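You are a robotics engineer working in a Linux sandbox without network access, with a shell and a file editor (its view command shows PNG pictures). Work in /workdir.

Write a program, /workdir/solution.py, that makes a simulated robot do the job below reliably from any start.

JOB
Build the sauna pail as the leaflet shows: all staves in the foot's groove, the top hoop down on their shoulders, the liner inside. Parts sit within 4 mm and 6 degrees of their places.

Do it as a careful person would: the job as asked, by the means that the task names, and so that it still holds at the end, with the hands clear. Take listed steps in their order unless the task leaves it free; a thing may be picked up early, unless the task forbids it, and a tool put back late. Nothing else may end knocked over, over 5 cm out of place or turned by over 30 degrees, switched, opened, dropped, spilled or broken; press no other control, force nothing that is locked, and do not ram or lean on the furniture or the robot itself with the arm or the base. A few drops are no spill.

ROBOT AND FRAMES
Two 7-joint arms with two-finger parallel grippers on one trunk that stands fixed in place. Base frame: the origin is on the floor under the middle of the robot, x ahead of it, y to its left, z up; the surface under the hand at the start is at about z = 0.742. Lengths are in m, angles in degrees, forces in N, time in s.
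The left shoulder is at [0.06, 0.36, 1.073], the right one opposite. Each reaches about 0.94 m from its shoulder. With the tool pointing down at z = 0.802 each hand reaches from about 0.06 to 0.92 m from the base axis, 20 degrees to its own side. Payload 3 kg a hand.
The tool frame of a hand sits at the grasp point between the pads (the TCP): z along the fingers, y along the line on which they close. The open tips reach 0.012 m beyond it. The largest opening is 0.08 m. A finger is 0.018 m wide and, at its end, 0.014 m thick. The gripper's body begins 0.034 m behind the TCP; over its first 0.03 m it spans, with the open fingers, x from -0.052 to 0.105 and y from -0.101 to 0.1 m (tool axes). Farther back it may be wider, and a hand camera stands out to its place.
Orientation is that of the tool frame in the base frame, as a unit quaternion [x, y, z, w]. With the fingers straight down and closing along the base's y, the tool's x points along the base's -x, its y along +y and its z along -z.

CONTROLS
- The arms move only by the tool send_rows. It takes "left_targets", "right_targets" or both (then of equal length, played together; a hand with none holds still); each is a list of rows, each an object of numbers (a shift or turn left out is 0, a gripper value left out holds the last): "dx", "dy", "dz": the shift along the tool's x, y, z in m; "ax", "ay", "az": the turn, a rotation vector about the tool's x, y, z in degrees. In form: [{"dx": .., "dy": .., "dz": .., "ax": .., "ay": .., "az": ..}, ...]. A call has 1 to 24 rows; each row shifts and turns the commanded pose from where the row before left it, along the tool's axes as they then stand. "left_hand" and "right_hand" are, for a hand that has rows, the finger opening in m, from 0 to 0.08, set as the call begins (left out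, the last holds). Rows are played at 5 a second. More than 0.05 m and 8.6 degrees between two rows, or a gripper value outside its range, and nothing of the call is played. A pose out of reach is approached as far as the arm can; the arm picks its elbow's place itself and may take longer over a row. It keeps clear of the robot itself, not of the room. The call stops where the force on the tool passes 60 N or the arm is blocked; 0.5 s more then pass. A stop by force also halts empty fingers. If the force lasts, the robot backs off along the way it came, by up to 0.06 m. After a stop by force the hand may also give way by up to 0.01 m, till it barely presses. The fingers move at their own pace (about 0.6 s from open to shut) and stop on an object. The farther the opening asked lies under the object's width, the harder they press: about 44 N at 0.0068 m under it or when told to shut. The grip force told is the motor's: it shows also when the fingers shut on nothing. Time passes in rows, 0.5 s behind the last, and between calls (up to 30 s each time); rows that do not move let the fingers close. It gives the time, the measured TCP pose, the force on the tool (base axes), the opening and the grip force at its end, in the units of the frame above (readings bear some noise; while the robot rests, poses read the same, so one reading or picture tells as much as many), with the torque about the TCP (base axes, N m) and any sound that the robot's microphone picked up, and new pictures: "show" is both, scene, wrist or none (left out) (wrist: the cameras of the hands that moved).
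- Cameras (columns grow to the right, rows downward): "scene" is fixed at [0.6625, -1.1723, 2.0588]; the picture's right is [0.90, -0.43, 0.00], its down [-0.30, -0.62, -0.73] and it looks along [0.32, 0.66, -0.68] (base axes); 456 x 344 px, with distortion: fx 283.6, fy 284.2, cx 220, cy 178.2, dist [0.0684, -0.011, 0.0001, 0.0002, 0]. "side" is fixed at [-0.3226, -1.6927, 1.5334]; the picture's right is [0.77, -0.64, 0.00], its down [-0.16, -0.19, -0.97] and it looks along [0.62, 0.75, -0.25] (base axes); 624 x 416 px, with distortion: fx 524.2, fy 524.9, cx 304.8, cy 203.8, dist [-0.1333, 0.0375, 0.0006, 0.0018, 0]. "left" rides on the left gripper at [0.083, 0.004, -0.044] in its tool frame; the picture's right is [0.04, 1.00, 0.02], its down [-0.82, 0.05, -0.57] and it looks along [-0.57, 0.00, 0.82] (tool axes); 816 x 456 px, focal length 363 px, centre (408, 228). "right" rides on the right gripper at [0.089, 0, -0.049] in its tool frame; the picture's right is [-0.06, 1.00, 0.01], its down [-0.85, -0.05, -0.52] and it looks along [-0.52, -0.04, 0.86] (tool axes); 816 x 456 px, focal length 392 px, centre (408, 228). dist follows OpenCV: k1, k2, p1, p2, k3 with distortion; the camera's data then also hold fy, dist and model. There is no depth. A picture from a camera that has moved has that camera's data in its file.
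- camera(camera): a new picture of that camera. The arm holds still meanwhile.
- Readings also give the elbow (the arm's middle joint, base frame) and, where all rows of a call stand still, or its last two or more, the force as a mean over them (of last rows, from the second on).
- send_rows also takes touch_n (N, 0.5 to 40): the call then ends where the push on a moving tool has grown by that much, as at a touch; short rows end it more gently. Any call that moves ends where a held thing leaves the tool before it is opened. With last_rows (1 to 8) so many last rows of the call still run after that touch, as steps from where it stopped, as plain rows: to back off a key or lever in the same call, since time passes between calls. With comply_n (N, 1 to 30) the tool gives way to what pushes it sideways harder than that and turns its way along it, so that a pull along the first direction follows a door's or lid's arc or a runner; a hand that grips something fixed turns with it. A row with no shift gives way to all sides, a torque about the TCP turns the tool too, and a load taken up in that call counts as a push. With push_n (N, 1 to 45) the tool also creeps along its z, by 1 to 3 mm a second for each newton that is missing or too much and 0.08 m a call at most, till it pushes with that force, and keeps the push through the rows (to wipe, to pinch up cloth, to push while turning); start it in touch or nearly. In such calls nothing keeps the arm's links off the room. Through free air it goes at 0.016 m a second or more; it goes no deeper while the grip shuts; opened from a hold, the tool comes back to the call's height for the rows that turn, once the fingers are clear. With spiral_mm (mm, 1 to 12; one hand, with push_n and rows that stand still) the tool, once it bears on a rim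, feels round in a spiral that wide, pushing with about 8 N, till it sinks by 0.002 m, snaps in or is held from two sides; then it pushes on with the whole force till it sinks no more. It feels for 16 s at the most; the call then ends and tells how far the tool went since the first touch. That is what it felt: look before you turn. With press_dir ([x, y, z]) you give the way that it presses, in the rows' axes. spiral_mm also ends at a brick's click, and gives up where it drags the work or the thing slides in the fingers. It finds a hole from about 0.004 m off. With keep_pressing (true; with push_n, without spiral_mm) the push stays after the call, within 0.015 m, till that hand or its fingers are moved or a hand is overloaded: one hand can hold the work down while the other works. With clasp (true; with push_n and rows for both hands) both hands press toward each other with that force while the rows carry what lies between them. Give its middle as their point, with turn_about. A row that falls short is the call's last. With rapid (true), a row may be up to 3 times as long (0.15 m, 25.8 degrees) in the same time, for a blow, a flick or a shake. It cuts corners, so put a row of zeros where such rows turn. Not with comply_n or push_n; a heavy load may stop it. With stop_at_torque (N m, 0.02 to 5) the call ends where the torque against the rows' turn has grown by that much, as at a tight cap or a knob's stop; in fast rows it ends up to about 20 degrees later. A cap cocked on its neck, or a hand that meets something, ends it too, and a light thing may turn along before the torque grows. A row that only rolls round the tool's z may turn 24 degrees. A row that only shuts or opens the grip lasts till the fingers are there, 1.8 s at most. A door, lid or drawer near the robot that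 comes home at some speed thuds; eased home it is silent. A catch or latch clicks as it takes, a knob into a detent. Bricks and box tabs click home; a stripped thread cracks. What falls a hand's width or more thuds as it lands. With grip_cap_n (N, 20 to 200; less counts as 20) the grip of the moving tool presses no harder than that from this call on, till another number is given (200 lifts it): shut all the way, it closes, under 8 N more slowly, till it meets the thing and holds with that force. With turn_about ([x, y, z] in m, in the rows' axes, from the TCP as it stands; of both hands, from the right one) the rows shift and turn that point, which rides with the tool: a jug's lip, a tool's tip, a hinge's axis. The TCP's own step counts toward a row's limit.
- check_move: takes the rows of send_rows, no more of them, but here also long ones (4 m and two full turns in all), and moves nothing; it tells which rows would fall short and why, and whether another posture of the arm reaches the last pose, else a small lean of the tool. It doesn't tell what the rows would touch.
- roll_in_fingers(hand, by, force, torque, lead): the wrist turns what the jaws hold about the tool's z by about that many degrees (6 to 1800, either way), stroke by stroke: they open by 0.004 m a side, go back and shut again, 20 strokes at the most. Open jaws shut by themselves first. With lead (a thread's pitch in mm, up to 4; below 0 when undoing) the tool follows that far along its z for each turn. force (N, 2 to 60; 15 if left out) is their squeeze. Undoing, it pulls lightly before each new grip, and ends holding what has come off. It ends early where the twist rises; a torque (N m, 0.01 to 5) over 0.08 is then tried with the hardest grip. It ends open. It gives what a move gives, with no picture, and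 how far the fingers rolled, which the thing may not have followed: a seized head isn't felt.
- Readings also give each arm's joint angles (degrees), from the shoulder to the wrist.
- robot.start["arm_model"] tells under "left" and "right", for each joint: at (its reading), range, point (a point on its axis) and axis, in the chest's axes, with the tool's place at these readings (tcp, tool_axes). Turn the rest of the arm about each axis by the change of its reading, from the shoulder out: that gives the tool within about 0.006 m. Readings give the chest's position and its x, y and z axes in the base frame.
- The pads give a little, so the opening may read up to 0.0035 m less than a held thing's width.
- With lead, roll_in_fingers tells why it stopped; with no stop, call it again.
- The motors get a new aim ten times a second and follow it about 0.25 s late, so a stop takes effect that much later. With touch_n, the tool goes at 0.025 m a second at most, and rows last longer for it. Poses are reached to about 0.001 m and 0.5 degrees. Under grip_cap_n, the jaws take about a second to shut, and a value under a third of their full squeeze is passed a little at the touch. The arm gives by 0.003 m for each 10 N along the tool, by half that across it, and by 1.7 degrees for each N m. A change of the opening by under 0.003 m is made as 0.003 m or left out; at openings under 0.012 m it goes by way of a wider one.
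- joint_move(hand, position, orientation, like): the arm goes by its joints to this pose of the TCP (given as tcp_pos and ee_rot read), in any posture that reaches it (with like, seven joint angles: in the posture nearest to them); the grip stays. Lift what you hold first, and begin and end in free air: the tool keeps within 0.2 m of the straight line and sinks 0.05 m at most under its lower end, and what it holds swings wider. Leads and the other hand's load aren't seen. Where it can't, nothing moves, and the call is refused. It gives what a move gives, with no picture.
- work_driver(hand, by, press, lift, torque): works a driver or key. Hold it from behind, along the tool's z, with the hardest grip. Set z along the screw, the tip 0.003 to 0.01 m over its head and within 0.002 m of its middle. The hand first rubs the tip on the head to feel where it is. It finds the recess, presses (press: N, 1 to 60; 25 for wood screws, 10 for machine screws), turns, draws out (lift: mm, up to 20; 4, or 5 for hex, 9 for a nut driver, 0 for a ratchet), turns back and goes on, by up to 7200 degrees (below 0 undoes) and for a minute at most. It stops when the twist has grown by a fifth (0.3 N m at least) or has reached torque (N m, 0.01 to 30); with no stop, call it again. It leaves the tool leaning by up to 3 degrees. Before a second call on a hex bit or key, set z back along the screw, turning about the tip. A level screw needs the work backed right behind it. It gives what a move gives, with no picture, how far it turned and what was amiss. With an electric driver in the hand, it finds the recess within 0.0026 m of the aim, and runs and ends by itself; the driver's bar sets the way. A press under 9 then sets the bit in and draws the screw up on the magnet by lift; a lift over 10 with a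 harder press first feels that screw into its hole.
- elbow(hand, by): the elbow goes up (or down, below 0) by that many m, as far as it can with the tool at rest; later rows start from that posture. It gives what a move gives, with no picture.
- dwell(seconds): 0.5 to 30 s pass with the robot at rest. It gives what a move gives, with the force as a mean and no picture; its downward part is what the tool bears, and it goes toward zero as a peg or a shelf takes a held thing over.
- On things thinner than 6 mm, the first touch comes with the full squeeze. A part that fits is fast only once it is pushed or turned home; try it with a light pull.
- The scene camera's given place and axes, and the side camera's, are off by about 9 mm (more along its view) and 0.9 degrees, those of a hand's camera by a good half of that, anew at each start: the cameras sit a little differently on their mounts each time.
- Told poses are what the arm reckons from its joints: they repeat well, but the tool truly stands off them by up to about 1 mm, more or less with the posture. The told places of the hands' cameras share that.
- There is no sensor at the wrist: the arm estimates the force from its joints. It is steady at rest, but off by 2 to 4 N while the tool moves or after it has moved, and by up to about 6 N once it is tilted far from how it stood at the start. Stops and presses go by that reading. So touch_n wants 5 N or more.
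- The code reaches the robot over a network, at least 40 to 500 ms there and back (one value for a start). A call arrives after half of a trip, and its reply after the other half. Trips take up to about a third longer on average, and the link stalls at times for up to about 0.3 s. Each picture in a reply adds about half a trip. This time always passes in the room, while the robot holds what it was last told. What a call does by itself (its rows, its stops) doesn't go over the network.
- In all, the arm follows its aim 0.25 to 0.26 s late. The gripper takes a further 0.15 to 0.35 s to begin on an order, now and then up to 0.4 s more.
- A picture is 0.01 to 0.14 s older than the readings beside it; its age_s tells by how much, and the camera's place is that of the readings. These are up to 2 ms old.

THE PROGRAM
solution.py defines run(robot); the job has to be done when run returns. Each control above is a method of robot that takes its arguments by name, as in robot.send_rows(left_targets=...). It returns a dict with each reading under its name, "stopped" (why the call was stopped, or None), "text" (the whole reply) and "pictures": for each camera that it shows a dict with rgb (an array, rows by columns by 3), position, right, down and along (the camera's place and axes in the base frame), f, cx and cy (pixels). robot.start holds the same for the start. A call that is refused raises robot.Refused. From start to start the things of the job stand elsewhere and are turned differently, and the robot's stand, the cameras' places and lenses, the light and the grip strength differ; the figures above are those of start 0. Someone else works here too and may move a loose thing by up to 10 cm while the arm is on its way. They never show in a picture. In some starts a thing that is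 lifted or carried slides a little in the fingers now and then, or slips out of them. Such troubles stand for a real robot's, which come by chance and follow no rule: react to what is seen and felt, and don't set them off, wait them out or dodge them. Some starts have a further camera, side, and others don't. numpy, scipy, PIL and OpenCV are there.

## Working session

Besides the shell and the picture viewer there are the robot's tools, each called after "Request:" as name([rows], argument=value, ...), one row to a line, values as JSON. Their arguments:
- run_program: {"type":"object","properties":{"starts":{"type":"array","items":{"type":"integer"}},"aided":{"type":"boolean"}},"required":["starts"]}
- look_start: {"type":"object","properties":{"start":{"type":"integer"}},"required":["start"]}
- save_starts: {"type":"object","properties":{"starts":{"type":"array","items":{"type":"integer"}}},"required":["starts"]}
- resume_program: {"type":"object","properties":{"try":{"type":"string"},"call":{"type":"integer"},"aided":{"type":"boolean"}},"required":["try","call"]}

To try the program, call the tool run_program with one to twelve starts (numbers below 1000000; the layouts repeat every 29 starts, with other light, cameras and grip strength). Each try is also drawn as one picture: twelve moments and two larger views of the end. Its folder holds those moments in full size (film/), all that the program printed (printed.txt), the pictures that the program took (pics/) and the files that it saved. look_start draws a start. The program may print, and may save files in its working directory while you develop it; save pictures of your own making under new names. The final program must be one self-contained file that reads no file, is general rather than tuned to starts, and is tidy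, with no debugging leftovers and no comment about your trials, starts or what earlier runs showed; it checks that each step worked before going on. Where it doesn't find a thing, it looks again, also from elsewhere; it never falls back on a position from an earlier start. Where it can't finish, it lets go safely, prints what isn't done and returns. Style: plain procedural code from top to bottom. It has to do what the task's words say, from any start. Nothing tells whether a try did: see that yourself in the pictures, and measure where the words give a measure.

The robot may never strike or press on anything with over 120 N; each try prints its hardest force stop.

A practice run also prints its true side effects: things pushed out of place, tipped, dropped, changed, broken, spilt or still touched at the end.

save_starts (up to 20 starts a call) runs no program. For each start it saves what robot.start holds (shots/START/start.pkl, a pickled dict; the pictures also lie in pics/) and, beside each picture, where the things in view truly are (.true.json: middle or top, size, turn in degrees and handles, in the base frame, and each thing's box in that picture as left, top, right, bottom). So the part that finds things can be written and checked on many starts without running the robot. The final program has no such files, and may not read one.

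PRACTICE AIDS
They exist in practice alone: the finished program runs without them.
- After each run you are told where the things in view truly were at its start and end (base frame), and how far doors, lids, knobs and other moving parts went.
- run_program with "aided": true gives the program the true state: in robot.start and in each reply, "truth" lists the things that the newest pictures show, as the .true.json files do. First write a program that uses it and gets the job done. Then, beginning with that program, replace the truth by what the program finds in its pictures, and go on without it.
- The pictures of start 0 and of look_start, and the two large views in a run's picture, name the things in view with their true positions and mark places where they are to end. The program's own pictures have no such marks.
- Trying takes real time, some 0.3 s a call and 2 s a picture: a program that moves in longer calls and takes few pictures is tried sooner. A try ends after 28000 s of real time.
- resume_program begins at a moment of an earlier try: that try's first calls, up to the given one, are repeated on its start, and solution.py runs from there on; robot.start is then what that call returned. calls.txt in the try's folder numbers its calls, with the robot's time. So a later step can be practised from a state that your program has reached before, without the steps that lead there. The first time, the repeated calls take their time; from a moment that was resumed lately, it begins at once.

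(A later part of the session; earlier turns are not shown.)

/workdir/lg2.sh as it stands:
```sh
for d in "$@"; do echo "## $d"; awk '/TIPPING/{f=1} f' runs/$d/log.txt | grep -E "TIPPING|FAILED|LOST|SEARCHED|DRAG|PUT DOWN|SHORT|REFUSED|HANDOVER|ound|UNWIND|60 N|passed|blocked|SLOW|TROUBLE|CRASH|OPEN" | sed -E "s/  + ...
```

```bash
cd /workdir && ls && cat fin.py && sh lg2.sh 024_start47 | tail -60
```

```text
dev
dev_bak1
dev_bak2
dev_bak3
dev_bak4
e1.py
e2.py
e3.py
ed.py
fin.py
jj.py
lg.sh
lg2.sh
lib.py
m.png
mk.sh
mon.py
pics
rp.py
rs.py
runs
shots
solution.py
start0
sv.py
t1.py
t10.py
t11.py
t12.py
t13.py
t14.py
t15.py
t16.py
t17.py
t18.py
t19.py
t2.py
t20.py
t21.py
t22.py
t23.py
t3.py
t30.py
t31.py
t32.py
t33.py
t34.py
t35.py
t36.py
t37.py
t38.py
t39.py
t4.py
t40.py
t41.py
t42.py
t43.py
t44.py
t45.py
t5.py
t6.py
t7.py
t8.py
t9.py
tr.py
ut.py
z.png
import re,sys,ast
src=''.join(open(f'dev/{p}.py').read() for p in 'p1 p2 p3 p4 p45 p5 p6 p7'.split())
out=[]
for l in src.split('\n'):
    s=l.strip()
    if s.startswith(('log(','true(','mark(','JOB.','o=[]','if tried>5','if part: log(')): continue
    out.append(l.rstrip())
src='\n'.join(out)
src=re.sub(r'\n{4,}','\n\n\n',src)
src=re.sub(r'\n+(# -{20,})',r'\n\n\n\1',src).rstrip()+'\n'
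open(sys.argv[1] if len(sys.argv)>1 else 'solution.py','w').write(src)
t=ast.parse(src)
names=[n.id for n in ast.walk(t) if isinstance(n,ast.Name) and isinstance(n.ctx,ast.Load)]
for n in t.body:
    if isinstance(n,ast.FunctionDef):
        if n.name not in names and n.name!='run': print('unused function',n.name)
        loads={m.id for m in ast.walk(n) if isinstance(m,ast.Name) and isinstance(m.ctx,ast.Load)}
        for a in n.args.args:
            if a.arg not in loads: print('unused arg',n.name,a.arg)
        for m in ast.walk(n):
            if isinstance(m,ast.Name) and isinstance(m.ctx,ast.Store) and m.id not in loads and m.id!='_': print('unused local',n.name,m.id)
    if isinstance(n,ast.Assign):
        for m in ast.walk(n.targets[0]):
            if isinstance(m,ast.Name) and m.id not in names: print('unused const',m.id)
import builtins
defined={m.id for m in ast.walk(t) if isinstance(m,ast.Name) and isinstance(m.ctx,ast.Store)}|{m.name for m in ast.walk(t) if isinstance(m,(ast.FunctionDef,ast.ExceptHandler))}|{m.arg for m in ast.walk(t) if isinstance(m,ast.arg)}|{(a.asname or a.name) for m in ast.walk(t) if isinstance(m,(ast.Import,ast.ImportFrom)) for a in m.names}|set(dir(builtins))
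print('undefined',set(names)-defined)
L=src.split('\n'); print(len(L),'lines; longest',max(map(len,L)),'; over 130:',sum(len(l)>130 for l in L))
## 024_start47
[21] TIPPING hoop [-337.44 46.58 -0.09 0.09 0.01 11.23]
[27] FAILED False
[36] LOST hoop [-134.77 -33.43
[36] FAILED True
[48] SEARCHED 000 [([-120 -30 52 37 -30 -76.])]
[127] LOST liner [304.95 -106.52
[127] FAILED True
[141] SEARCHED 000 []
[149] TIPPING liner [277.17 -51.01 -0.04 0.13 0.21 -0.49]
[155] FAILED False
[159] LOST liner [102.7 -47.3
[171] SEARCHED 001 []
[183] SEARCHED 000 [([72 167 71 31 111 109.])]
[195] LOST liner [72.18 166.92
[207] SEARCHED 001 []
[219] SEARCHED 000 [([78 175 54 30 100 114.])]
[231] LOST liner [78.46 175.36
[243] SEARCHED 001 []
[256] SEARCHED 000 [([73 167 58 30 103 113.])]
[268] LOST liner [72.57 166.55
[280] SEARCHED 001 []
[292] SEARCHED 000 [([71 166 73 34 111 106.])]
[292] OPEN [('liner', None)]
```

```bash
cd /workdir && python3 fin.py final.py && wc final.py && sed -n 1,420p final.py
```

```text
undefined set()
1756 lines; longest 141 ; over 130: 10
 1755 11376 87959 final.py
"""Build the staved sauna pail: handle stave, seven staves, top hoop, liner."""
from itertools import product

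import cv2
import numpy as np
from scipy.spatial import ConvexHull, cKDTree
from scipy.spatial.transform import Rotation

# The leaflet's order. Slot 0 is the far side of the foot; the others follow clockwise, seen from above.
STEPS = [("handle", 0)] + [("stave", slot) for slot in (1, 2, 3, 4, 7, 6, 5)] + [("hoop", None), ("liner", None)]
STAVES = ("stave", "handle")
KIT = {"stave": 8, "hoop": 1, "liner": 1}

HANDS = ("right", "left")
SIDE = {"left": 1.0, "right": -1.0}
OTHER = {"left": "right", "right": "left"}
UPPER_ARM, FOREARM, WRIST_OFFSET, HAND_LENGTH = 0.3266, 0.3928, 0.088, 0.2073
BENCH_HEIGHT = 0.742
TRAVEL_HEIGHT = 0.225                                   # of the tool over the board
FINGER_ROOM, RELEASE_ROOM = 0.016, 0.010                # how much wider than a part the fingers open
CLEAR, SURE, FOUND, STILL_THERE = 0.68, 0.6, 0.5, 0.35  # shares of a part's edges that the pictures confirm
FALLEN = 8                                              # degrees of tilt from which a stave no longer stands
STOPOVER_COST = 5
SEARCH_ROUNDS = ((1.5, 0.0025), (1.0, 0.002), (0.6, 0.0015), (0.35, 0.001), (0.2, 0.0008))

MM = 0.001
UP = np.array([0.0, 0.0, 1.0])
inv = np.linalg.inv
norm = np.linalg.norm


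# ---------------------------------------------------------------- poses (4 x 4 matrices)

def frame(rotation, place):
    pose = np.eye(4)
    pose[:3, :3] = rotation
    pose[:3, 3] = place
    return pose


def shift(x, y, z):
    return frame(np.eye(3), (x, y, z))


def turn(axis, degrees):
    i, j = {"x": (1, 2), "y": (2, 0), "z": (0, 1)}[axis]
    pose = np.eye(4)
    pose[i, i] = pose[j, j] = np.cos(np.radians(degrees))
    pose[j, i] = np.sin(np.radians(degrees))
    pose[i, j] = -pose[j, i]
    return pose


def raised(pose, height):
    return shift(0, 0, height) @ pose


def drawn_back(pose, distance):
    """A tool pose moved as steeply upward as the pads can slide along what lies between them."""
    return shift(*distance * square_to(pose[:3, 1], UP)) @ pose


def apply(pose, points):
    return np.asarray(points) @ pose[:3, :3].T + pose[:3, 3]


def from_vector(vector):
    return frame(Rotation.from_rotvec(vector[3:]).as_matrix(), vector[:3])


def to_vector(pose):
    return np.r_[pose[:3, 3], Rotation.from_matrix(pose[:3, :3]).as_rotvec()]


def difference(first, second):
    """Distance in m and angle in degrees between two poses."""
    vector = to_vector(inv(first) @ second)
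    return norm(vector[:3]), np.degrees(norm(vector[3:]))


def angle_between(first, second):
    return np.degrees(np.arccos(np.clip(first @ second, -1, 1)))


def tilt_of(pose):
    return angle_between(pose[:3, 2], UP)


def unit(vectors):
    return vectors / np.maximum(norm(vectors, axis=-1, keepdims=True), 1e-12)


def square_to(axis, vector):
    """The direction nearest to the vector that is at right angles to the axis."""
    return unit(vector - (vector @ axis) * axis)


# ---------------------------------------------------------------- the arms

def shoulder(hand):
    return np.array([0.06, 0.36 * SIDE[hand], 1.073])


def tool_pose(place, heading, lean=(0.0, 0.0)):
    """Fingers down, turned by heading (0: camera toward the robot), then leaned about a level axis."""
    leaned = from_vector(np.r_[place, np.radians(lean), 0.0])
    return leaned @ turn("z", heading) @ turn("y", 180)


def middle_heading(hand, place):
    """The tool's heading at this place with the wrist in the middle of its roll."""
    out = place - shoulder(hand)
    return np.degrees(np.arctan2(out[1], out[0])) - 45 * SIDE[hand]


def tool_numbers(hand, pose):
    """The inverse of tool_pose, with the heading on the branch that the wrist can reach."""
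    axis = np.cross(-UP, pose[:3, 2])
    lean = unit(axis) * np.arctan2(norm(axis), -pose[2, 2])
    level = Rotation.from_rotvec(-lean).as_matrix() @ pose[:3, :3]
    middle = middle_heading(hand, pose[:3, 3])
    heading = np.degrees(np.arctan2(-level[1, 0], -level[0, 0]))
    return np.r_[pose[:3, 3], middle + (heading - middle + 180) % 360 - 180, np.degrees(lean[:2])]


def wrist_of(hand, pose):
    """With the elbow up: the wrist's middle in the tool frame, and the forearm's direction in the base frame."""
    along = pose[:3, 2]
    flange = pose[:3, 3] - HAND_LENGTH * along - shoulder(hand)
    wrist = flange - WRIST_OFFSET * square_to(along, flange)
    length = norm(wrist)
    bend = np.arccos(np.clip((length ** 2 + FOREARM ** 2 - UPPER_ARM ** 2) / (2 * length * FOREARM), -1, 1)) + 0.21
    forearm = unit(np.cos(bend) * wrist / length - np.sin(bend) * square_to(wrist / length, UP))
    return -HAND_LENGTH * UP - WRIST_OFFSET * square_to(along, forearm) @ pose[:3, :3], forearm


def spare_reach(hand, pose):
    """What is left at this pose of the arm's length (m), of the wrist's roll and of its bend and twist (degrees)."""
    wrist, forearm = wrist_of(hand, pose)
    roll = np.degrees(np.arctan2(-wrist[1], wrist[0])) - 45 * SIDE[hand]
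    bend = angle_between(forearm, pose[:3, 2])
    twist = angle_between(square_to(forearm, pose[:3, 2]), square_to(forearm, -UP))
    return (UPPER_ARM + FOREARM - norm(apply(pose, wrist) - shoulder(hand)), 164 - abs((roll + 180) % 360 - 180),
            min(bend, 135 - twist))


def note_reply(job, reply):
    """Keep the readings, with each tool's pose corrected by what its camera has measured of arm and fingers."""
    job["reply"] = reply
    for hand in HANDS:
        told = frame(Rotation.from_quat(reply[hand + "_ee_rot"]).as_matrix(), reply[hand + "_tcp_pos"])
        job["tool"][hand] = job["error"][hand] @ told @ job["fingers"][hand]


def command(job, control, **arguments):
    """Call one of the robot's controls. False if it was refused or stopped."""
    try:
        note_reply(job, getattr(job["robot"], control)(**arguments))
    except job["robot"].Refused as refusal:
        print("The robot refused a call:", refusal)
        return False
    return not job["reply"]["stopped"]


def between(hand, start, goals, step, degrees):
    """Poses along straight legs through the goals, at most a step and so many degrees apart."""
    poses = [start]
    here = tool_numbers(hand, start)
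    for goal in goals:
        there = tool_numbers(hand, goal)
        change = there - here
        count = int(max(1, np.ceil(norm(change[:3]) / step), np.ceil((abs(change[3]) + norm(change[4:])) / degrees)))
        for numbers in np.linspace(here, there, count + 1)[1:]:
            poses.append(tool_pose(numbers[:3], numbers[3], numbers[4:]))
        here = there
    return np.array(poses)


def as_rows(poses):
    rows = []
    for before, after in zip(poses, poses[1:]):
        vector = to_vector(inv(before) @ after)
        values = np.r_[vector[:3], np.degrees(vector[3:])]
        rows.append(dict(zip(("dx", "dy", "dz", "ax", "ay", "az"), map(float, values))))
    return rows


def move(job, hand, goals, step=0.04, degrees=8.0, opening=None, loaded=False, **options):
    """Play straight legs through the goals. False if the arm was stopped or fell short.

    Rows count from the commanded pose, which is not told. It is kept in job["aim"] and drawn
    toward the measured pose, except where the hand may be loaded and so stands off it.
    """
    rows = as_rows(between(hand, job["aim"][hand], goals, step, degrees) @ inv(job["fingers"][hand]))
    if opening is not None:
        options[hand + "_hand"] = float(np.clip(opening, 0, 0.08))
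    for first in range(0, len(rows), 24):
        if not command(job, "send_rows", **{hand + "_targets": rows[first:first + 24]}, **options):
            job["aim"][hand] = job["tool"][hand]
            return False
    lag = to_vector(inv(goals[-1]) @ job["tool"][hand])
    arrived = norm(lag[:3]) < (0.012 if loaded else 0.005) and norm(lag[3:]) < 0.05
    share = 0.0 if loaded and arrived else 0.3 if norm(lag[:3]) < 0.0013 and arrived else 1.0
    job["aim"][hand] = goals[-1] @ from_vector(share * lag)
    return arrived


def set_fingers(job, hand, opening):
    command(job, "send_rows", **{hand + "_targets": [{"dz": 0.0}], hand + "_hand": float(np.clip(opening, 0, 0.08))})
    return job["reply"][hand + "_gripper_width"]


def raise_elbow(job, hand):
    """The elbow wanders aside where the wrist nears a limit; bring it up again."""
    if 45 < abs(job["reply"][hand + "_joint angles"][2]) < 135:
        command(job, "elbow", hand=hand, by=0.2)
        job["aim"][hand] = job["tool"][hand]


def unwind_shoulder(job, hand):
    """The first and third joints can turn half round against each other, which leaves them near their stops."""
    joints = np.array(job["reply"][hand + "_joint angles"])
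    if abs(joints[2]) > 100:
        joints[:3] -= (180 * np.sign(joints[0]), 2 * joints[1], 180 * np.sign(joints[2]))
        command(job, "joint_move", hand=hand, position=job["reply"][hand + "_tcp_pos"],
                orientation=job["reply"][hand + "_ee_rot"], like=joints.tolist())
        job["aim"][hand] = job["tool"][hand]


def within_reach(hand, pose, height):
    """This pose at the given height, drawn toward the shoulder and rolled back as far as needed."""
    numbers = tool_numbers(hand, pose)
    numbers[2] = height
    for _ in range(200):
        pose = tool_pose(numbers[:3], numbers[3], numbers[4:])
        length, roll, _ = spare_reach(hand, pose)
        if length < 0.008:
            numbers[:2] -= 0.003 * unit((numbers[:3] - shoulder(hand))[:2])
        elif roll < 0:
            numbers[3] += 2 * np.sign(middle_heading(hand, numbers[:3]) - numbers[3])
        else:
            break
    return pose


# ---------------------------------------------------------------- shapes of the kit
# Sizes are in mm for a kit of scale 1; the scale of the kit at hand is measured by the cameras.
# Each part's origin is the middle of its underside. A stave's shoulder faces its -y.

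def rectangle_ring(outer_half, inner_half, outer_y, inner_y, z):
    return [(-outer_half, outer_y, z), (outer_half, outer_y, z), (inner_half, inner_y, z), (-inner_half, inner_y, z)]


def stave_ring(outer_y, inner_y, z):
    return rectangle_ring(27.15 - 0.414 * outer_y, 27.15 - 0.414 * inner_y, outer_y, inner_y, z)


def regular_ring(apothem, z, sides=8):
    angles = (np.arange(sides) + 0.5) * 2 * np.pi / sides
    radius = apothem / np.cos(np.pi / sides)
    return np.c_[radius * np.cos(angles), radius * np.sin(angles), np.full(sides, z)]


def block(x, y, half_x, half_y, bottom, top):
    return np.array([rectangle_ring(half_x, half_x, -half_y, half_y, z) for z in (bottom, top)]) + (x, y, 0)


def wall_pieces(rings):
    rings = np.array(rings)
    return [rings[:, [i - 1, i]] for i in range(rings.shape[1])]


def loft_edges(rings, closed=False, spacing=4.0):
    """Points on the edges of the skin over these rings: place, direction and both faces' normals."""
    rings = np.array(rings, float)
    above, beside = np.roll(rings, -1, 0), np.roll(rings, -1, 1)
    normals = unit(np.cross(beside - rings, above - rings))
    edges = []
    for level, i in np.ndindex(rings.shape[:2]):
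        top = level == len(rings) - 1 and not closed
        lower = normals[level - 1, i] if level or closed else -UP
        edges.append((rings[level, i], beside[level, i], lower, UP if top else normals[level, i]))
        if not top:
            edges.append((rings[level, i], above[level, i], normals[level, i - 1], normals[level, i]))
    samples = []
    for start, end, first, second in edges:
        count = int(round(norm(end - start) / spacing - 0.25))
        for part in (np.arange(count) + 0.5) / max(count, 1):
            samples.append([(start + part * (end - start)) * MM, unit(end - start), first, second])
    return samples


def make_shape(edges, pieces):
    """Edge points, the planes of the convex pieces, and a cloud of points on the surface."""
    planes, cloud, corners = [], [], []
    for piece in pieces:
        hull = ConvexHull(np.reshape(piece, (-1, 3)) * MM)
        planes.append(np.unique(hull.equations.round(6), axis=0))
        corners.append(hull.points[hull.vertices])
        for a, b, c in hull.points[hull.simplices]:
            count = int(max(norm(b - a), norm(c - a), norm(c - b)) / (3 * MM)) + 1
            i, j = np.triu_indices(count + 1)
            cloud.append(a + np.outer(i, b - a) / count + np.outer(count - j, c - a) / count)
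    cloud = np.vstack(cloud)
    cloud = cloud[np.unique((cloud / (4 * MM)).round(), axis=0, return_index=True)[1]]
    planes = np.array([np.resize(piece, (max(map(len, planes)), 4)) for piece in planes])
    middle = (cloud.min(0) + cloud.max(0)) / 2
    return {"edges": np.array(edges), "planes": planes, "corners": corners, "cloud": np.vstack([cloud] + corners),
            "middle": middle, "radius": norm(np.vstack(corners) - middle, axis=1).max()}


def make_shapes():
    stave = [stave_ring(*ring) for ring in ((-4.9, 4.9, 1.5), (-4.9, 4.9, 82.8), (-2.5, 4.9, 82.8),
                                            (-2.5, 4.9, 100), (0.4, 4.8, 105.6))]
    grip = [rectangle_ring(half, half, -2.0, 4.1, z)
            for half, z in ((14.2, 103), (14.2, 128), (18.2, 158), (16.5, 167), (9, 171.3))]
    band = [regular_ring(*point) for point in ((74.6, 0), (74.6, 29), (73, 29), (71.8, 26), (71.8, 4))]
    disc = [regular_ring(*point) for point in ((61.6, 4), (61.6, 24.7), (59.7, 27))]
    hoop = [regular_ring(*point) for point in ((72.4, 0), (72.4, 17.2), (70.4, 17.2), (70.4, 0))]
    liner = [regular_ring(*point, 48) for point in ((52.8, 0), (56.9, 11.3), (59.45, 101.7), (56.5, 101.7), (56.2, 92))]
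    rails = [block(x, y + side, 21.5, 3, 0, 16) for x in (-140, 140) for y in (-115, -51, 13, 77) for side in (-8.5, 8.5)]
    pad = [(y, 9.9, (0, 1, 0)) for y in np.arange(43, 49, 0.5)] + [(49.1, z, UP) for z in np.arange(-2, 9, 0.8)]
    nest = [block(79 * side, 0, 4, 19, 0, 10) for side in (-1, 1)] + [block(0, 79 * side, 19, 4, 0, 10) for side in (-1, 1)]
    hand = [block(0, 0, 38, 110, -130, -28), block(26, 0, 85, 45, -100, -22), block(0, 0, 60, 60, -260, -130)]
    hand += [block(0, 48 * side, 14, 22, -34, 15) for side in (-1, 1)]
    return {
        "pads": make_shape([[(9 * MM, side * y * MM, z * MM), along, (1, 0, 0), (0, 0, 1)] for side in (-1, 1) for y, z, along in pad],
                           [block(0, 45 * side, 8, 3, 0, 8) for side in (-1, 1)]),
        "grip": make_shape(loft_edges(grip), [grip[:2], grip[1:]]),
        "stave": make_shape(loft_edges(stave), [stave[:2], stave[2:]]),
        "handle": make_shape(loft_edges(stave) + loft_edges(grip), [stave[:2], stave[2:], grip[:2], grip[1:]]),
        "foot": make_shape(loft_edges(band + disc, spacing=6), wall_pieces(band) + [disc]),
        "hoop": make_shape(loft_edges(hoop, closed=True, spacing=6), wall_pieces(hoop)),
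        "liner": make_shape(loft_edges(liner, spacing=6), [np.array(liner)[:3, ::2]]),
        "rails": make_shape([], rails + nest),
        "hand": make_shape([], hand),
    }


SHAPES = make_shapes()
GROOVE_RADIUS, GROOVE_FLOOR, DISC_TOP = 66.8, 4.0, 27.0
SHOULDER, STAVE_TOP, HANDLE_TOP = 83.0, 106.0, 172.0
BOARD_MIDDLE, BOARD_HALF, BOARD_THICKNESS = np.array([0.0, -19.0]), np.array([366.0, 135.0]), 11.5
HOOP_RADIUS, HOOP_TOP = 71.4, 17.2
LINER_RADIUS, LINER_TOP, LINER_TAPER = 57.3, 102.0, 1.7


def kit_shift(job, x, y, z):
    return shift(*(job["scale"] * MM * np.array([x, y, z])))


def cloud_of(job, thing):
    return apply(thing["pose"], job["scale"] * SHAPES[thing["kind"]]["cloud"])


def middle_of(job, kind):
    return shift(*job["scale"] * SHAPES[kind]["middle"])


def off_board(job, points, margin=0.0):
    """Which points are not over the board, nor within so many mm of it."""
    local = apply(inv(job["board"]), points)[..., :2] / (job["scale"] * MM)
    return (abs(local - BOARD_MIDDLE) > BOARD_HALF + margin).any(-1)


def gripper_boxes(job, hand, opening):
    """Lower and upper corners, in the tool frame, of the fingers (the first six), the body and the camera."""
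    half = opening / 2 / MM
    boxes = []
    for wide, near, far, back, front in ((9, 0, 14, -5, 12), (10, 5, 20, -15, -5), (11, 8, 27, -34, -15)):
        boxes.append([(-wide, half + near, back), (wide, half + far, front)])
        boxes.append([(-wide, -half - far, back), (wide, -half - near, front)])
    mount = job["mount"][hand]["pose"]
    camera = mount[:3, 3] / MM - 16 * mount[:3, 2]
    boxes += [[(-22, -101, -44), (22, 101, -34)], [(-32, -104, -130), (32, 104, -44)],
              [(-52, -45, -84), (-30, 45, -44)], [(-50, -50, -200), (50, 50, -105)],
              [camera - (18, 15, 18), camera + (18, 15, 18)], [(30, -10, -95), (camera[0], 10, camera[2] + 5)]]
    return np.array(boxes) * MM


def arm_boxes(job, hand, pose, opening):
    """The gripper's boxes, followed by three for the wrist."""
    wrist = wrist_of(hand, pose)[0]
    middles = wrist + np.outer((-0.07, 0, 0.07), unit(np.cross(wrist, UP)))
    return np.concatenate([gripper_boxes(job, hand, opening), np.stack([middles - 0.045, middles + 0.045], 1)])


def corners_of(boxes):
    return boxes[:, np.array(list(np.ndindex(2, 2, 2))), np.arange(3)]


# ---------------------------------------------------------------- pictures

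def make_view(job, camera, picture):
    """A picture with its lens data. For a hand's camera, the view's pose is that of the tool."""
    axes = np.array([picture["right"], picture["down"], picture["along"]], float).T
    told = frame(Rotation.from_matrix(axes).as_matrix(), picture["position"])
    image = cv2.GaussianBlur((np.asarray(picture["rgb"], np.float32) / 255 + 0.02) ** 0.7, (0, 0), 0.7)
    smooth = cv2.GaussianBlur(image, (0, 0), 1.0)
    green = (smooth[..., 1] - smooth[..., 0]) / (smooth[..., 1] + smooth[..., 0] + 0.1)
    view = {"camera": camera, "pose": told, "image": image,
            "green": np.clip((green - 0.02) / 0.04, 0, 1), "light": smooth.max(-1) > 0.35,
            "focal": np.array([picture["f"], picture.get("fy", picture["f"])]),
            "centre": np.array([picture["cx"], picture["cy"]]) - 0.5, "dist": picture.get("dist")}
    if camera in HANDS:
        first = inv(job["tool"][camera]) @ told
        mount = job["mount"].setdefault(camera, {"told": first, "pose": first})
        view["told"] = told @ inv(mount["told"])
        view["pose"] = job["error"][camera] @ view["told"]
        view["tools"] = dict(job["tool"])
        view["openings"] = {hand: job["reply"][hand + "_gripper_width"] for hand in HANDS}
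    return view


def eye_of(job, view):
    return view["pose"] @ job["mount"][view["camera"]]["pose"] if view["camera"] in HANDS else view["pose"]


def project(job, view, points, border=3):
    """Pixels of points in the base frame, and which of them are in the picture."""
```

```bash
cd /workdir && sed -n 420,900p final.py
```

```text
    """Pixels of points in the base frame, and which of them are in the picture."""
    local = apply(inv(eye_of(job, view)), points)
    flat = local[..., :2] / np.maximum(local[..., 2:], 0.01)
    if view["dist"] is not None:
        square = np.minimum((flat ** 2).sum(-1, keepdims=True), 2.0)
        flat = flat * (1 + view["dist"][0] * square + view["dist"][1] * square ** 2)
    pixels = flat * view["focal"] + view["centre"]
    last = np.array(view["image"].shape[1::-1]) - 1
    return pixels, (local[..., 2] > 0.02) & ((pixels >= border) & (pixels <= last - border)).all(-1)


def look_up(layer, pixels, *channels):
    columns = np.clip(pixels[..., 0] + 0.5, 0, layer.shape[1] - 1).astype(int)
    return layer[(np.clip(pixels[..., 1] + 0.5, 0, layer.shape[0] - 1).astype(int), columns, *channels)]


def find_board(job, views):
    """A rough pose of the foot from the green work board, or None."""
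    xs, ys = np.arange(0.2, 1.4, 0.005), np.arange(-1.1, 1.1, 0.005)
    points = np.stack(np.broadcast_arrays(xs[:, None], ys[None, :], BENCH_HEIGHT + 0.012), -1)
    green, seen = np.zeros(points.shape[:2]), np.zeros(points.shape[:2])
    for view in views:
        pixels, inside = project(job, view, points)
        green += inside * look_up(view["green"], pixels)
        seen += inside
    green = (green / np.maximum(seen, 1)).astype(np.float32)
    ahead, left = np.mgrid[-55:56, -95:96] * 0.005
    best, pose = 0.15, None
    for yaw in np.arange(-30, 30.1, 1.5):
        depth, width = np.abs(np.tensordot(turn("z", -yaw)[:2, :2], [ahead, left], 1))
        board = (depth < 0.135) & (width < 0.366)
        around = (depth < 0.185) & (width < 0.416) & ~board
        match = cv2.filter2D(green, -1, board / board.sum() - around / around.sum(), borderType=cv2.BORDER_CONSTANT)
        if match.max() > best:
            best = match.max()
            pose = shift(*points[np.unravel_index(match.argmax(), match.shape)]) @ turn("z", yaw - 90) @ shift(0, 0.019, 0)
    return pose


# ---------------------------------------------------------------- fitting shapes to pictures

def crosses(planes, points, eye):
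    """Which lines from the points to the eye pass through one of these convex pieces."""
    near = np.tensordot(points, planes[..., :3], (1, 2)) + planes[..., 3] + 0.2 * MM
    far = planes[..., :3] @ eye + planes[..., 3] + 0.2 * MM
    part = near / np.where(near == far, 1e-9, near - far)
    enter = np.where(near > 0, np.where(far < 0, part, 2.0), 0.0).max(-1)
    leave = np.where(far > 0, part, 1.0).min(-1)
    return (enter < np.minimum(leave, 1.0)).any(-1)


def hidden(job, view, points, things):
    """Which points lie behind one of the things, the camera's own fingers or the other hand."""
    eye = eye_of(job, view)[:3, 3]
    covered = np.zeros(len(points), bool)
    for hand, opening in view["openings"].items():
        tool = view["pose"] if hand == view["camera"] else view["tools"][hand]
        boxes = gripper_boxes(job, hand, opening)[:6 if hand == view["camera"] else None]
        boxes = boxes + np.array([[-2, -0.5, -1], [2, 0.5, 1.5]]) * MM
        planes = np.array([np.c_[np.r_[-np.eye(3), np.eye(3)], np.r_[low, -high]] for low, high in boxes])
        covered |= crosses(planes, apply(inv(tool), points), apply(inv(tool), eye))
    rays = unit(points - eye)
    for thing in things:
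        shape = SHAPES[thing["kind"]]
        middle = apply(thing["pose"], job["scale"] * shape["middle"])
        close = ~covered & (norm(np.cross(rays, middle - eye), axis=1) < job["scale"] * shape["radius"])
        if close.any():
            local = apply(inv(thing["pose"]), np.vstack([points[close], eye])) / job["scale"]
            covered[close] = crosses(shape["planes"], local[:-1], local[-1])
    return covered


def edges_in_view(job, view, thing, things):
    """The thing's edge points that this view shows, and which of them are on its outline."""
    edges = SHAPES[thing["kind"]]["edges"]
    sight = unit(apply(inv(thing["pose"]), eye_of(job, view)[:3, 3]) - job["scale"] * edges[:, 0])
    first, second = (sight * edges[:, 2]).sum(1), (sight * edges[:, 3]).sum(1)
    outline = first * second < 0
    crease = (np.minimum(first, second) > 0.1) & ((edges[:, 2] * edges[:, 3]).sum(1) < 0.92)
    points = apply(thing["pose"], job["scale"] * edges[:, 0])
    shown = (outline | crease) & project(job, view, points)[1]
    if shown.any():
        shown[shown] = ~hidden(job, view, points[shown], things)
    return edges[shown], outline[shown]


def nearest_edges(job, view, thing, edges, reach):
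    """For each edge point the picture's edge within reach (pixels): its place, normal and strength (0 to 1)."""
    points = apply(thing["pose"], job["scale"] * edges[:, 0])
    pixels = project(job, view, points)[0]
    along = unit(project(job, view, points + MM * edges[:, 1] @ thing["pose"][:3, :3].T)[0] - pixels)
    across = along[:, ::-1] * (1, -1)
    offsets = np.arange(-np.ceil(reach) - 2, np.ceil(reach) + 2.1, 1.0 if reach > 4 else 0.5)
    profile = 0
    for aside in (-1.5, 0, 1.5):
        spots = (pixels + aside * along)[:, None] + offsets[:, None] * across[:, None]
        profile = profile + cv2.remap(view["image"], spots.astype(np.float32), None, cv2.INTER_CUBIC,
                                      borderMode=cv2.BORDER_REPLICATE) / 3
    pitch = offsets[1] - offsets[0]
    slope = norm(profile[:, 2:] - profile[:, :-2], axis=2) / (2 * pitch)
    before, here, after = slope[:, :-2], slope[:, 1:-1], slope[:, 2:]
    places = offsets[2:-2] + 0.5 * pitch * np.clip((after - before) / np.maximum(2 * here - before - after, 1e-9), -1, 1)
    strength = np.where((here > before) & (here >= after), here ** 2 / (here ** 2 + 0.015 ** 2), 0.0)
    best = np.arange(len(edges)), (strength * here ** 0.3 * np.exp(-1.5 * (places / reach) ** 2)).argmax(1)
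    return pixels + places[best][:, None] * across, across, strength[best] * (abs(places[best]) < reach)


def leeway(item, millimetres, degrees, pivot=np.eye(4), about=None):
    """How far a fit may take the pose of a thing, view or camera from a prior one, in the axes of a pivot on it."""
    spread = np.r_[np.broadcast_to(millimetres, 3) * MM, np.radians(np.broadcast_to(degrees, 3))]
    return {"item": item, "spread": spread, "pivot": pivot, "prior": item["pose"] if about is None else about}


def fit(job, views, things, leeways, reaches, scenery=(), scale_spread=1e-6):
    """Move what has leeway until the things' edges lie on the pictures' edges, searching within shrinking reaches."""
    size = 6 * len(leeways) + 1
    first_scale = job["scale"]
    for reach in reaches:
        matches = []
        for view in views:
            for thing in things:
                edges, outline = edges_in_view(job, view, thing, [*things, *scenery])
                edges, outline = (edges[outline], outline[outline]) if reach > 4 else (edges, outline)
                if len(edges) > 2:
                    found, across, strength = nearest_edges(job, view, thing, edges, reach)
                    matches.append((view, thing, edges[:, 0], found, across, strength * np.where(outline, 1.0, 0.5)))
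        for width in (0.6 * reach, 0.4 * reach, 0.3 * reach):
            stiffness = np.r_[np.ravel([way["spread"] for way in leeways]), scale_spread] ** -2.0
            offsets = [to_vector(inv(way["prior"] @ way["pivot"]) @ way["item"]["pose"] @ way["pivot"]) for way in leeways]
            normal, pull = np.diag(stiffness), -stiffness * np.r_[np.ravel(offsets), job["scale"] - first_scale]
            for view, thing, model, found, across, strength in matches:
                eye = eye_of(job, view)
                points = apply(thing["pose"], job["scale"] * model)
                local = apply(inv(eye), points)
                miss = ((found - project(job, view, points)[0]) * across).sum(1)
                rate = across * view["focal"] / local[:, 2:]
                rate = np.c_[rate, -(rate * local[:, :2]).sum(1) / local[:, 2]] @ eye[:3, :3].T
                rows = np.zeros((len(miss), size))
                rows[:, -1] = (rate @ thing["pose"][:3, :3] * model).sum(1)
                for index, way in enumerate(leeways):
                    for item, pose, sign in ((thing, thing["pose"], 1), (view, view["pose"], -1), (job["mount"][view["camera"]], eye, -1)):
                        if way["item"] is item:
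                            axes = pose @ way["pivot"]
                            push = sign * rate @ axes[:3, :3]
                            rows[:, 6 * index:6 * index + 6] = np.c_[push, np.cross(apply(inv(axes), points), push)]
                weights = strength / (1 + (miss / width) ** 2) ** 2 / (1.0 + 0.3 * reach) ** 2
                normal += rows.T @ (rows * weights[:, None])
                pull += rows.T @ (weights * miss)
            step = np.linalg.solve(normal, pull)
            job["scale"] += step[-1]
            for way, change in zip(leeways, step[:-1].reshape(-1, 6)):
                way["item"]["pose"] = way["item"]["pose"] @ way["pivot"] @ from_vector(change) @ inv(way["pivot"])


def support(job, views, thing, scenery=()):
    """The share of the thing's visible edges that the pictures confirm, and how many points were tried."""
    confirmed = tried = 0.0
    for view in views:
        edges, outline = edges_in_view(job, view, thing, [thing, *scenery])
        if len(edges):
            found, _, strength = nearest_edges(job, view, thing, edges, 2)
            miss = norm(found - project(job, view, apply(thing["pose"], job["scale"] * edges[:, 0]))[0], axis=1)
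            weights = np.where(outline, 1.0, 0.5)
            confirmed += weights @ (strength * np.exp(-0.5 * (miss / 0.8) ** 2))
            tried += weights.sum()
    return confirmed / (tried + 5), tried


# ---------------------------------------------------------------- finding things

def edge_distances(view):
    """For eight directions, the distance in pixels to the picture's nearest edge of about that direction."""
    if "distances" not in view:
        dx, dy = (cv2.Sobel(view["image"], -1, *order) * 1250 for order in ((1, 0), (0, 1)))
        thin = cv2.Canny(dx.astype(np.int16), dy.astype(np.int16), 100, 220, L2gradient=True) > 0
        double = np.arctan2(-2 * (dx * dy).sum(2), (dy * dy - dx * dx).sum(2))
        layers = [cv2.distanceTransform((~thin | (np.cos(double - i * np.pi / 4) < 0.8)).astype(np.uint8), cv2.DIST_L2, 3)
                  for i in range(8)]
        view["distances"] = np.minimum(np.stack(layers, -1) + 0.5, 255).astype(np.uint8)
    return view["distances"]


def some_of(items, count):
    return items[np.random.default_rng(0).permutation(len(items))[:count]]


def placed(poses, points, weight=1.0):
    """The points (or, with weight 0, directions) in each of many poses."""
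    return points @ poses[:, :3, :3].transpose(0, 2, 1) + weight * poses[:, None, :3, 3]


def exact(pose):
    return from_vector(to_vector(pose.astype(float)))


def pixels_and_directions(job, view, points, along):
    pixels, inside = project(job, view, points)
    run = project(job, view, points + MM * along)[0] - pixels
    return pixels, np.round(np.arctan2(run[:, 1], run[:, 0]) * 8 / np.pi).astype(int) % 8, inside


def likeness(job, views, kind, poses, tolerance, shown=None):
    """A quick score from 0 to 1 for many poses of a shape: are there edges near its outline, or near the shown edges?"""
    hits, tried = np.zeros(len(poses)), np.zeros(len(poses))
    for view, edges in zip(views, shown or [some_of(SHAPES[kind]["edges"], 300 if kind == "liner" else 90)] * len(views)):
        eye = eye_of(job, view)[:3, 3]
        for first in range(0, len(poses), 2000):
            batch = poses[first:first + 2000]
            sight = (eye - batch[:, None, :3, 3]) @ batch[:, :3, :3] - job["scale"] * edges[:, 0]
            outline = np.einsum("ijk,jk->ij", sight, edges[:, 2]) * np.einsum("ijk,jk->ij", sight, edges[:, 3]) < 0
            used = outline | (shown is not None)
            points, along = placed(batch, job["scale"] * edges[:, 0])[used], placed(batch, edges[:, 1], 0.0)[used]
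            pixels, direction, inside = pixels_and_directions(job, view, points, along)
            miss = look_up(edge_distances(view), pixels, direction) * norm(points - eye, axis=1) / view["focal"][0]
            owner = first + np.nonzero(used)[0]
            hits += np.bincount(owner, inside / (1 + (miss / tolerance) ** 2), len(poses))
            tried += np.bincount(owner, inside, len(poses))
    return hits / (tried + 20)


def of_right_colour(job, views, kind, poses):
    """Those of the poses in which the views would not see bare board on a stave, nor mostly light on the black liner."""
    shape = SHAPES[kind]
    inner = shape["middle"] + (some_of(shape["cloud"], 16) - shape["middle"]) * (0.8, 0.3, 0.8)
    layer, share = ("light", 0.4) if kind == "liner" else ("green", 0.06)
    wrong, seen = np.zeros(len(poses)), np.zeros(len(poses))
    for view in views if kind != "hoop" else ():
        pixels, inside = project(job, view, placed(poses, job["scale"] * inner))
        wrong, seen = wrong + (inside * look_up(view[layer], pixels)).mean(1), seen + inside.mean(1)
        keep = wrong < 0.15 + share * len(views)
        poses, wrong, seen = poses[keep], wrong[keep], seen[keep]
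    return poses[wrong < 0.15 + share * seen]


def pose_grid(origin, half_x, half_y, pitch, attitudes):
    """Each attitude at each point of a level grid (mm) around the origin."""
    xs, ys = (np.arange(-(half // pitch), half // pitch + 1) * pitch * MM for half in (half_x, half_y))
    places = np.array([origin @ shift(x, y, 0) for x in xs for y in ys], np.float32)
    return (places[:, None] @ np.array(attitudes, np.float32)).reshape(-1, 4, 4)


def best_poses(job, views, kind, poses, tolerance, count):
    """The most likely of the poses, no two of them at the same place."""
    poses = np.concatenate([of_right_colour(job, views, kind, poses[first:first + 20000]) for first in range(0, len(poses), 20000)])
    scores = likeness(job, views, kind, poses, tolerance)
    middles = placed(poses, SHAPES[kind]["middle"][None])[:, 0]
    best = []
    while len(best) < count and scores.max(initial=0) > 0.2:
        index = scores.argmax()
        best.append(exact(poses[index]))
        scores[norm(middles - middles[index], axis=1) < 4 * tolerance] = 0
    return best


def camera_leeways(job, views):
    mounts = [leeway(mount, (4, 4, 7), 0.6, about=mount["told"]) for mount in job["mount"].values()]
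    return mounts + [leeway(view, 0.8, 0.12, about=view["told"]) for view in views]


def slide_over(job, view, thing, span=50):
    """Slide and zoom the thing's edges over one picture: the best score, and the view's pose that it stands for."""
    edges = edges_in_view(job, view, thing, [thing])[0]
    points = apply(thing["pose"], job["scale"] * edges[:, 0])
    pixels, directions = pixels_and_directions(job, view, points, edges[:, 1] @ thing["pose"][:3, :3].T)[:2]
    middle = apply(inv(eye_of(job, view)), points.mean(0))
    centre = project(job, view, points.mean(0))[0]
    layers = 1 / (1 + (edge_distances(view).transpose(2, 0, 1) / np.float32(1.7)) ** 2)
    layers = np.pad(layers, ((0, 0), (2 * span, 2 * span), (2 * span, 2 * span)), constant_values=0.25)
    best = (0.0, view["pose"])
    for zoom in np.arange(0.87, 1.15, 0.012):
        corners = np.round(centre + zoom * (pixels - centre)).astype(int) + span
        corners = np.clip(corners, 0, np.array(layers.shape[:0:-1]) - 2 * span)
        scores = sum(layers[d, y:y + 2 * span, x:x + 2 * span] for (x, y), d in zip(corners, directions)) / len(pixels)
        if scores.max() > best[0]:
            pixel = centre + np.array(np.unravel_index(scores.argmax(), scores.shape))[::-1] - span
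            seen = np.r_[(pixel - view["centre"]) / view["focal"], 1.0] * middle[2] / zoom
            best = (scores.max(), shift(*eye_of(job, view)[:3, :3] @ (middle - seen)) @ view["pose"])
    return best


def find_foot(job, views):
    """Find the foot near its place on the board, and with it the kit's scale and how the cameras sit."""
    poses = pose_grid(job["board"], 60, 60, 5, [raised(turn("z", yaw), -0.003) for yaw in (-4, -2, 0, 2, 4)])
    foot = {"kind": "foot", "pose": exact(poses[likeness(job, views, "foot", poses, 5 * MM).argmax()])}
    clear = []
    for hand in HANDS:
        whole = [view for view in views if view["camera"] == hand and project(job, view, cloud_of(job, foot))[1].mean() > 0.7]
        slides = [slide_over(job, view, foot) for view in whole]
        enough = max([0.35] + [0.8 * score for score, _ in slides])
        clear += [{**view, "pose": pose} for view, (score, pose) in zip(whole, slides) if score > enough]
    ways = [leeway(foot, 20, (0.02, 0.02, 5))]
    fit(job, clear, [foot], ways + [leeway(view, 3, 0.3) for view in clear], (4, 3, 2))
    fit(job, clear, [foot], ways + camera_leeways(job, clear), (3, 3, 2), scale_spread=0.03)
    fit(job, views, [foot], ways + camera_leeways(job, views), (4, 3, 2), scale_spread=0.03)
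    return foot if support(job, views, foot)[0] > STILL_THERE else None


def find_fingers(job, hand, views):
    """From now on, count this tool's poses from where its camera sees the open pads.

    In the mean of several pictures only the fingers stay sharp.
    """
    mean = {**views[0], "image": np.mean([view["image"] for view in views], 0), "openings": {}, "pose": np.eye(4)}
    unscaled, pads = {**job, "scale": 1.0}, {"kind": "pads", "pose": np.eye(4)}
    fit(unscaled, [mean], [pads], [leeway(pads, 1, (0.01, 0.01, 0.5))], (14, 8, 4, 2))
    offset = pads["pose"]
    if support(unscaled, [mean], pads)[0] > FOUND and norm(offset[:3, 3]) < 0.003:
        job["fingers"][hand] = offset
        job["mount"][hand] = {key: inv(offset) @ pose for key, pose in job["mount"][hand].items()}
        job["tool"][hand], job["aim"][hand] = job["tool"][hand] @ offset, job["aim"][hand] @ offset


def best_nearby(job, views, shown, pose, spread, pivot, tolerance):
    """Of random poses around this one, the one in which the shown edges match the pictures best."""
    changes = spread * job["random"].normal(size=(400, 6)) * np.linspace(0, 1, 400)[:, None] ** 0.3
    moves = np.tile(np.eye(4), (len(changes), 1, 1))
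    moves[:, :3, :3], moves[:, :3, 3] = Rotation.from_rotvec(changes[:, 3:]).as_matrix(), changes[:, :3]
    poses = pose @ pivot @ moves @ inv(pivot)
    return poses[np.argmax(likeness(job, views, None, poses, tolerance, shown) - 0.001 * ((changes / spread) ** 2).sum(1))]


def track(job, views, thing, millimetres, degrees, pivot=np.eye(4)):
    """Find a thing that may be off its pose by about so much, and give its support.

    A fit from where it is thought to be competes with one after a shrinking random search.
    """
    scenery = others(job, thing)
    rover = dict(thing)
    way = leeway(rover, millimetres, degrees, pivot)
    for share, tolerance in SEARCH_ROUNDS:
        shown = [some_of(edges_in_view(job, view, rover, [rover, *scenery])[0], 100) for view in views]
        rover["pose"] = best_nearby(job, views, shown, rover["pose"], share * way["spread"], pivot, tolerance)
    fit(job, views, [rover], [way], (4, 3, 2), scenery)
    fit(job, views, [thing], [leeway(thing, millimetres, degrees, pivot)], (6, 4, 3, 2), scenery)
    stayed, roved = (support(job, views, trial, scenery)[0] for trial in (thing, rover))
    if roved < stayed + 0.04:
        return stayed
    thing["pose"] = rover["pose"]
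    return roved


def register(job, view, things):
    """Bring a view roughly into line with the things, whose places are known."""
    edges = []
    for thing in things:
        turned = edges_in_view(job, view, thing, others(job, None))[0] @ thing["pose"][:3, :3].T
        turned[:, 0] += thing["pose"][:3, 3] / job["scale"]
        edges.append(turned)
    shown, drift = [some_of(np.concatenate(edges), 250)], np.eye(4)
    for share, tolerance in SEARCH_ROUNDS:
        drift = best_nearby(job, [view], shown, drift, share * leeway(view, 1, 0.15)["spread"], view["pose"], 0.6 * tolerance)
    view["pose"] = inv(drift) @ view["pose"]


def among(thing, things):
    return any(thing is other for other in things)


def others(job, thing):
    return [other for other in [job["rails"], *job["things"]] if other is not thing]


def overlaps(job, thing):
    """Whether the thing would share its room with a known one."""
    tree = cKDTree(np.vstack([cloud_of(job, other) for other in job["things"] if other is not thing]))
    return np.isfinite(tree.query(cloud_of(job, thing), distance_upper_bound=3 * MM)[0]).mean() > 0.15


def kinds_of(kind):
    """The handle stave also counts among the staves."""
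    return STAVES if kind == "stave" else (kind,)


def missing(job, kind):
    """How many parts of a kind are not located."""
    return KIT.get(kind, 1) - sum(thing["kind"] in kinds_of(kind) for thing in job["things"])


def admit(job, part):
    if missing(job, part["kind"]) and not overlaps(job, part):
        job["things"].append(part)


def upright_poses(job, kind, origin, half_x, half_y):
    """Poses of a part that stands on the board or on the bench close by it, within so many mm of the origin."""
    pitch, yaws = {"stave": (4, np.arange(0, 180, 10)), "hoop": (6, np.arange(0, 45, 7.5)), "liner": (6, [0])}[kind]
    poses = pose_grid(origin, half_x, half_y, pitch, [turn("z", yaw) for yaw in yaws])
    inside, outside = (0, 45) if kind == "stave" else (-70, 150)
    beside = off_board(job, poses[:, :3, 3], inside) & ~off_board(job, poses[:, :3, 3], outside)
    return np.concatenate([poses[~off_board(job, poses[:, :3, 3], -inside)], raised(poses[beside], -BOARD_THICKNESS * MM)])


def tilted_poses(job, kind, origin, half, yaws, tilts, rolls, levels):
    """Poses of a part that lies or leans, with its underside within so many mm of the origin."""
    attitudes = [turn("z", yaw) @ turn("x", tilt) @ turn("z", roll) for yaw, tilt, roll in product(yaws, tilts, rolls)]
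    resting = [raised(pose, -cloud_of(job, {"kind": kind, "pose": pose})[:, 2].min()) for pose in attitudes]
    return pose_grid(origin, half, half, 5 if kind == "stave" else 8, [raised(pose, z * MM) for pose in resting for z in levels])


def likely_poses(job, kind, origin, stood_there):
    """Sets of poses around an origin, the likelier first: upright, toppled on the spot, leaning or lying anywhere."""
    yield upright_poses(job, kind, origin, 150, 150)
    if kind == "stave" and stood_there:
        tilts = [side * tilt for side in (-1, 1) for tilt in range(10, 100, 8)]
        yield tilted_poses(job, kind, origin, 45, range(-30, 31, 10), tilts, (-12, 0, 12), (-10, 0, 10))
    if kind == "stave":
        yield tilted_poses(job, kind, origin, 150, range(0, 360, 10), (70, 80, 90), [0], (-10, 0, 12, 26))
    elif kind == "hoop":
        yield tilted_poses(job, kind, origin, 150, range(0, 360, 30), range(10, 70, 11), range(0, 45, 15), [0])
    else:
        yield tilted_poses(job, kind, origin, 190, range(0, 360, 10), (10, 20, 88), [0], (-10, 0))


def examine(job, views, kind, pose):
    """The part that fits the views best near this pose, whichever way round it is, with its score."""
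    middle = middle_of(job, kind)
    flips, room = [np.eye(4)], (3, 3) if tilt_of(pose) < FALLEN else (4, 4)
    if kind == "stave" and tilt_of(pose) < FALLEN:
        flips, room = [np.eye(4), turn("z", 180)], ((2.5, 2.5, 0.4), (0.15, 0.1, 4))
    elif kind == "stave":
        flips += [turn(axis, 180) for axis in "xyz"]
    trials = [{"kind": kind, "pose": pose @ middle @ flip @ inv(middle)} for flip in flips]
    for trial in trials:
        trial["score"] = track(job, views, trial, *room, middle) + (0.1 if kind == "liner" else 0.0)
        if kind == "stave" and missing(job, "handle"):
            trial["score"] += 0.3 * max(0, support(job, views, {**trial, "kind": "grip"}, job["things"])[0] - 0.35)
    return max(trials, key=lambda trial: trial["score"])


def candidates(job, views, kind, pose_sets, expected):
    """Scored parts, one by one: the expected one, then those near the likeliest poses of each set."""
    if expected:
        expected["score"] = settles(job, views, expected)
        yield expected
    for poses in pose_sets:
        for pose in best_poses(job, views, kind, poses, (2.5 if kind == "stave" else 3.6) * MM, 3 * missing(job, kind) + 12):
            if not overlaps(job, {"kind": kind, "pose": pose}):
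                yield examine(job, views, kind, pose)


def find_among(job, views, kind, pose_sets, least, expected=None):
    """Take into the scene the missing parts of a kind that the views show near any of these poses, the clearest first."""
    doubtful = []
    for part in candidates(job, views, kind, pose_sets, expected):
        if part["score"] > CLEAR:
            admit(job, part)
        elif part["score"] > (FOUND if part is expected else least):
            doubtful.append(part)
        if not missing(job, kind):
            break
    for part in sorted(doubtful, key=lambda part: -part["score"]):
        admit(job, part)


def tell_handle(job, views):
    """Of the loose staves, the long one is that on top of which all views so far show a handle most clearly."""
    staves = [part for part in loose_parts(job) if part["kind"] in STAVES]
    if staves and not occupant(job, "handle", 0):
        for part in staves:
            part["kind"] = "stave"
        for part in staves:
            quality, tried = support(job, views, {**part, "kind": "grip"}, job["things"])
            part["handle edges"] = np.add(part.get("handle edges", (0, 5)), (quality * tried, tried))
        shares = [np.divide(*part["handle edges"]) for part in staves]
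        if max(shares) > FOUND or not missing(job, "stave"):
            staves[np.argmax(shares)]["kind"] = "handle"


def refine_scene(job, views):
    """Fit all that is found, the kit's scale and the cameras' mounts to the views together."""
    ways = [leeway(thing, 2, (2, 2, 2) if thing["kind"] in ("hoop", "liner") else (0.05, 0.05, 2)) for thing in job["things"]]
    fit(job, views, job["things"], ways + camera_leeways(job, views), (4, 4, 3, 2, 2), [job["rails"]], 0.02)
    job["board"] = job["rails"]["pose"] = job["foot"]["pose"]


# ---------------------------------------------------------------- looking around

def board_heading(job):
    return np.degrees(np.arctan2(job["board"][1, 1], job["board"][0, 1]))
```

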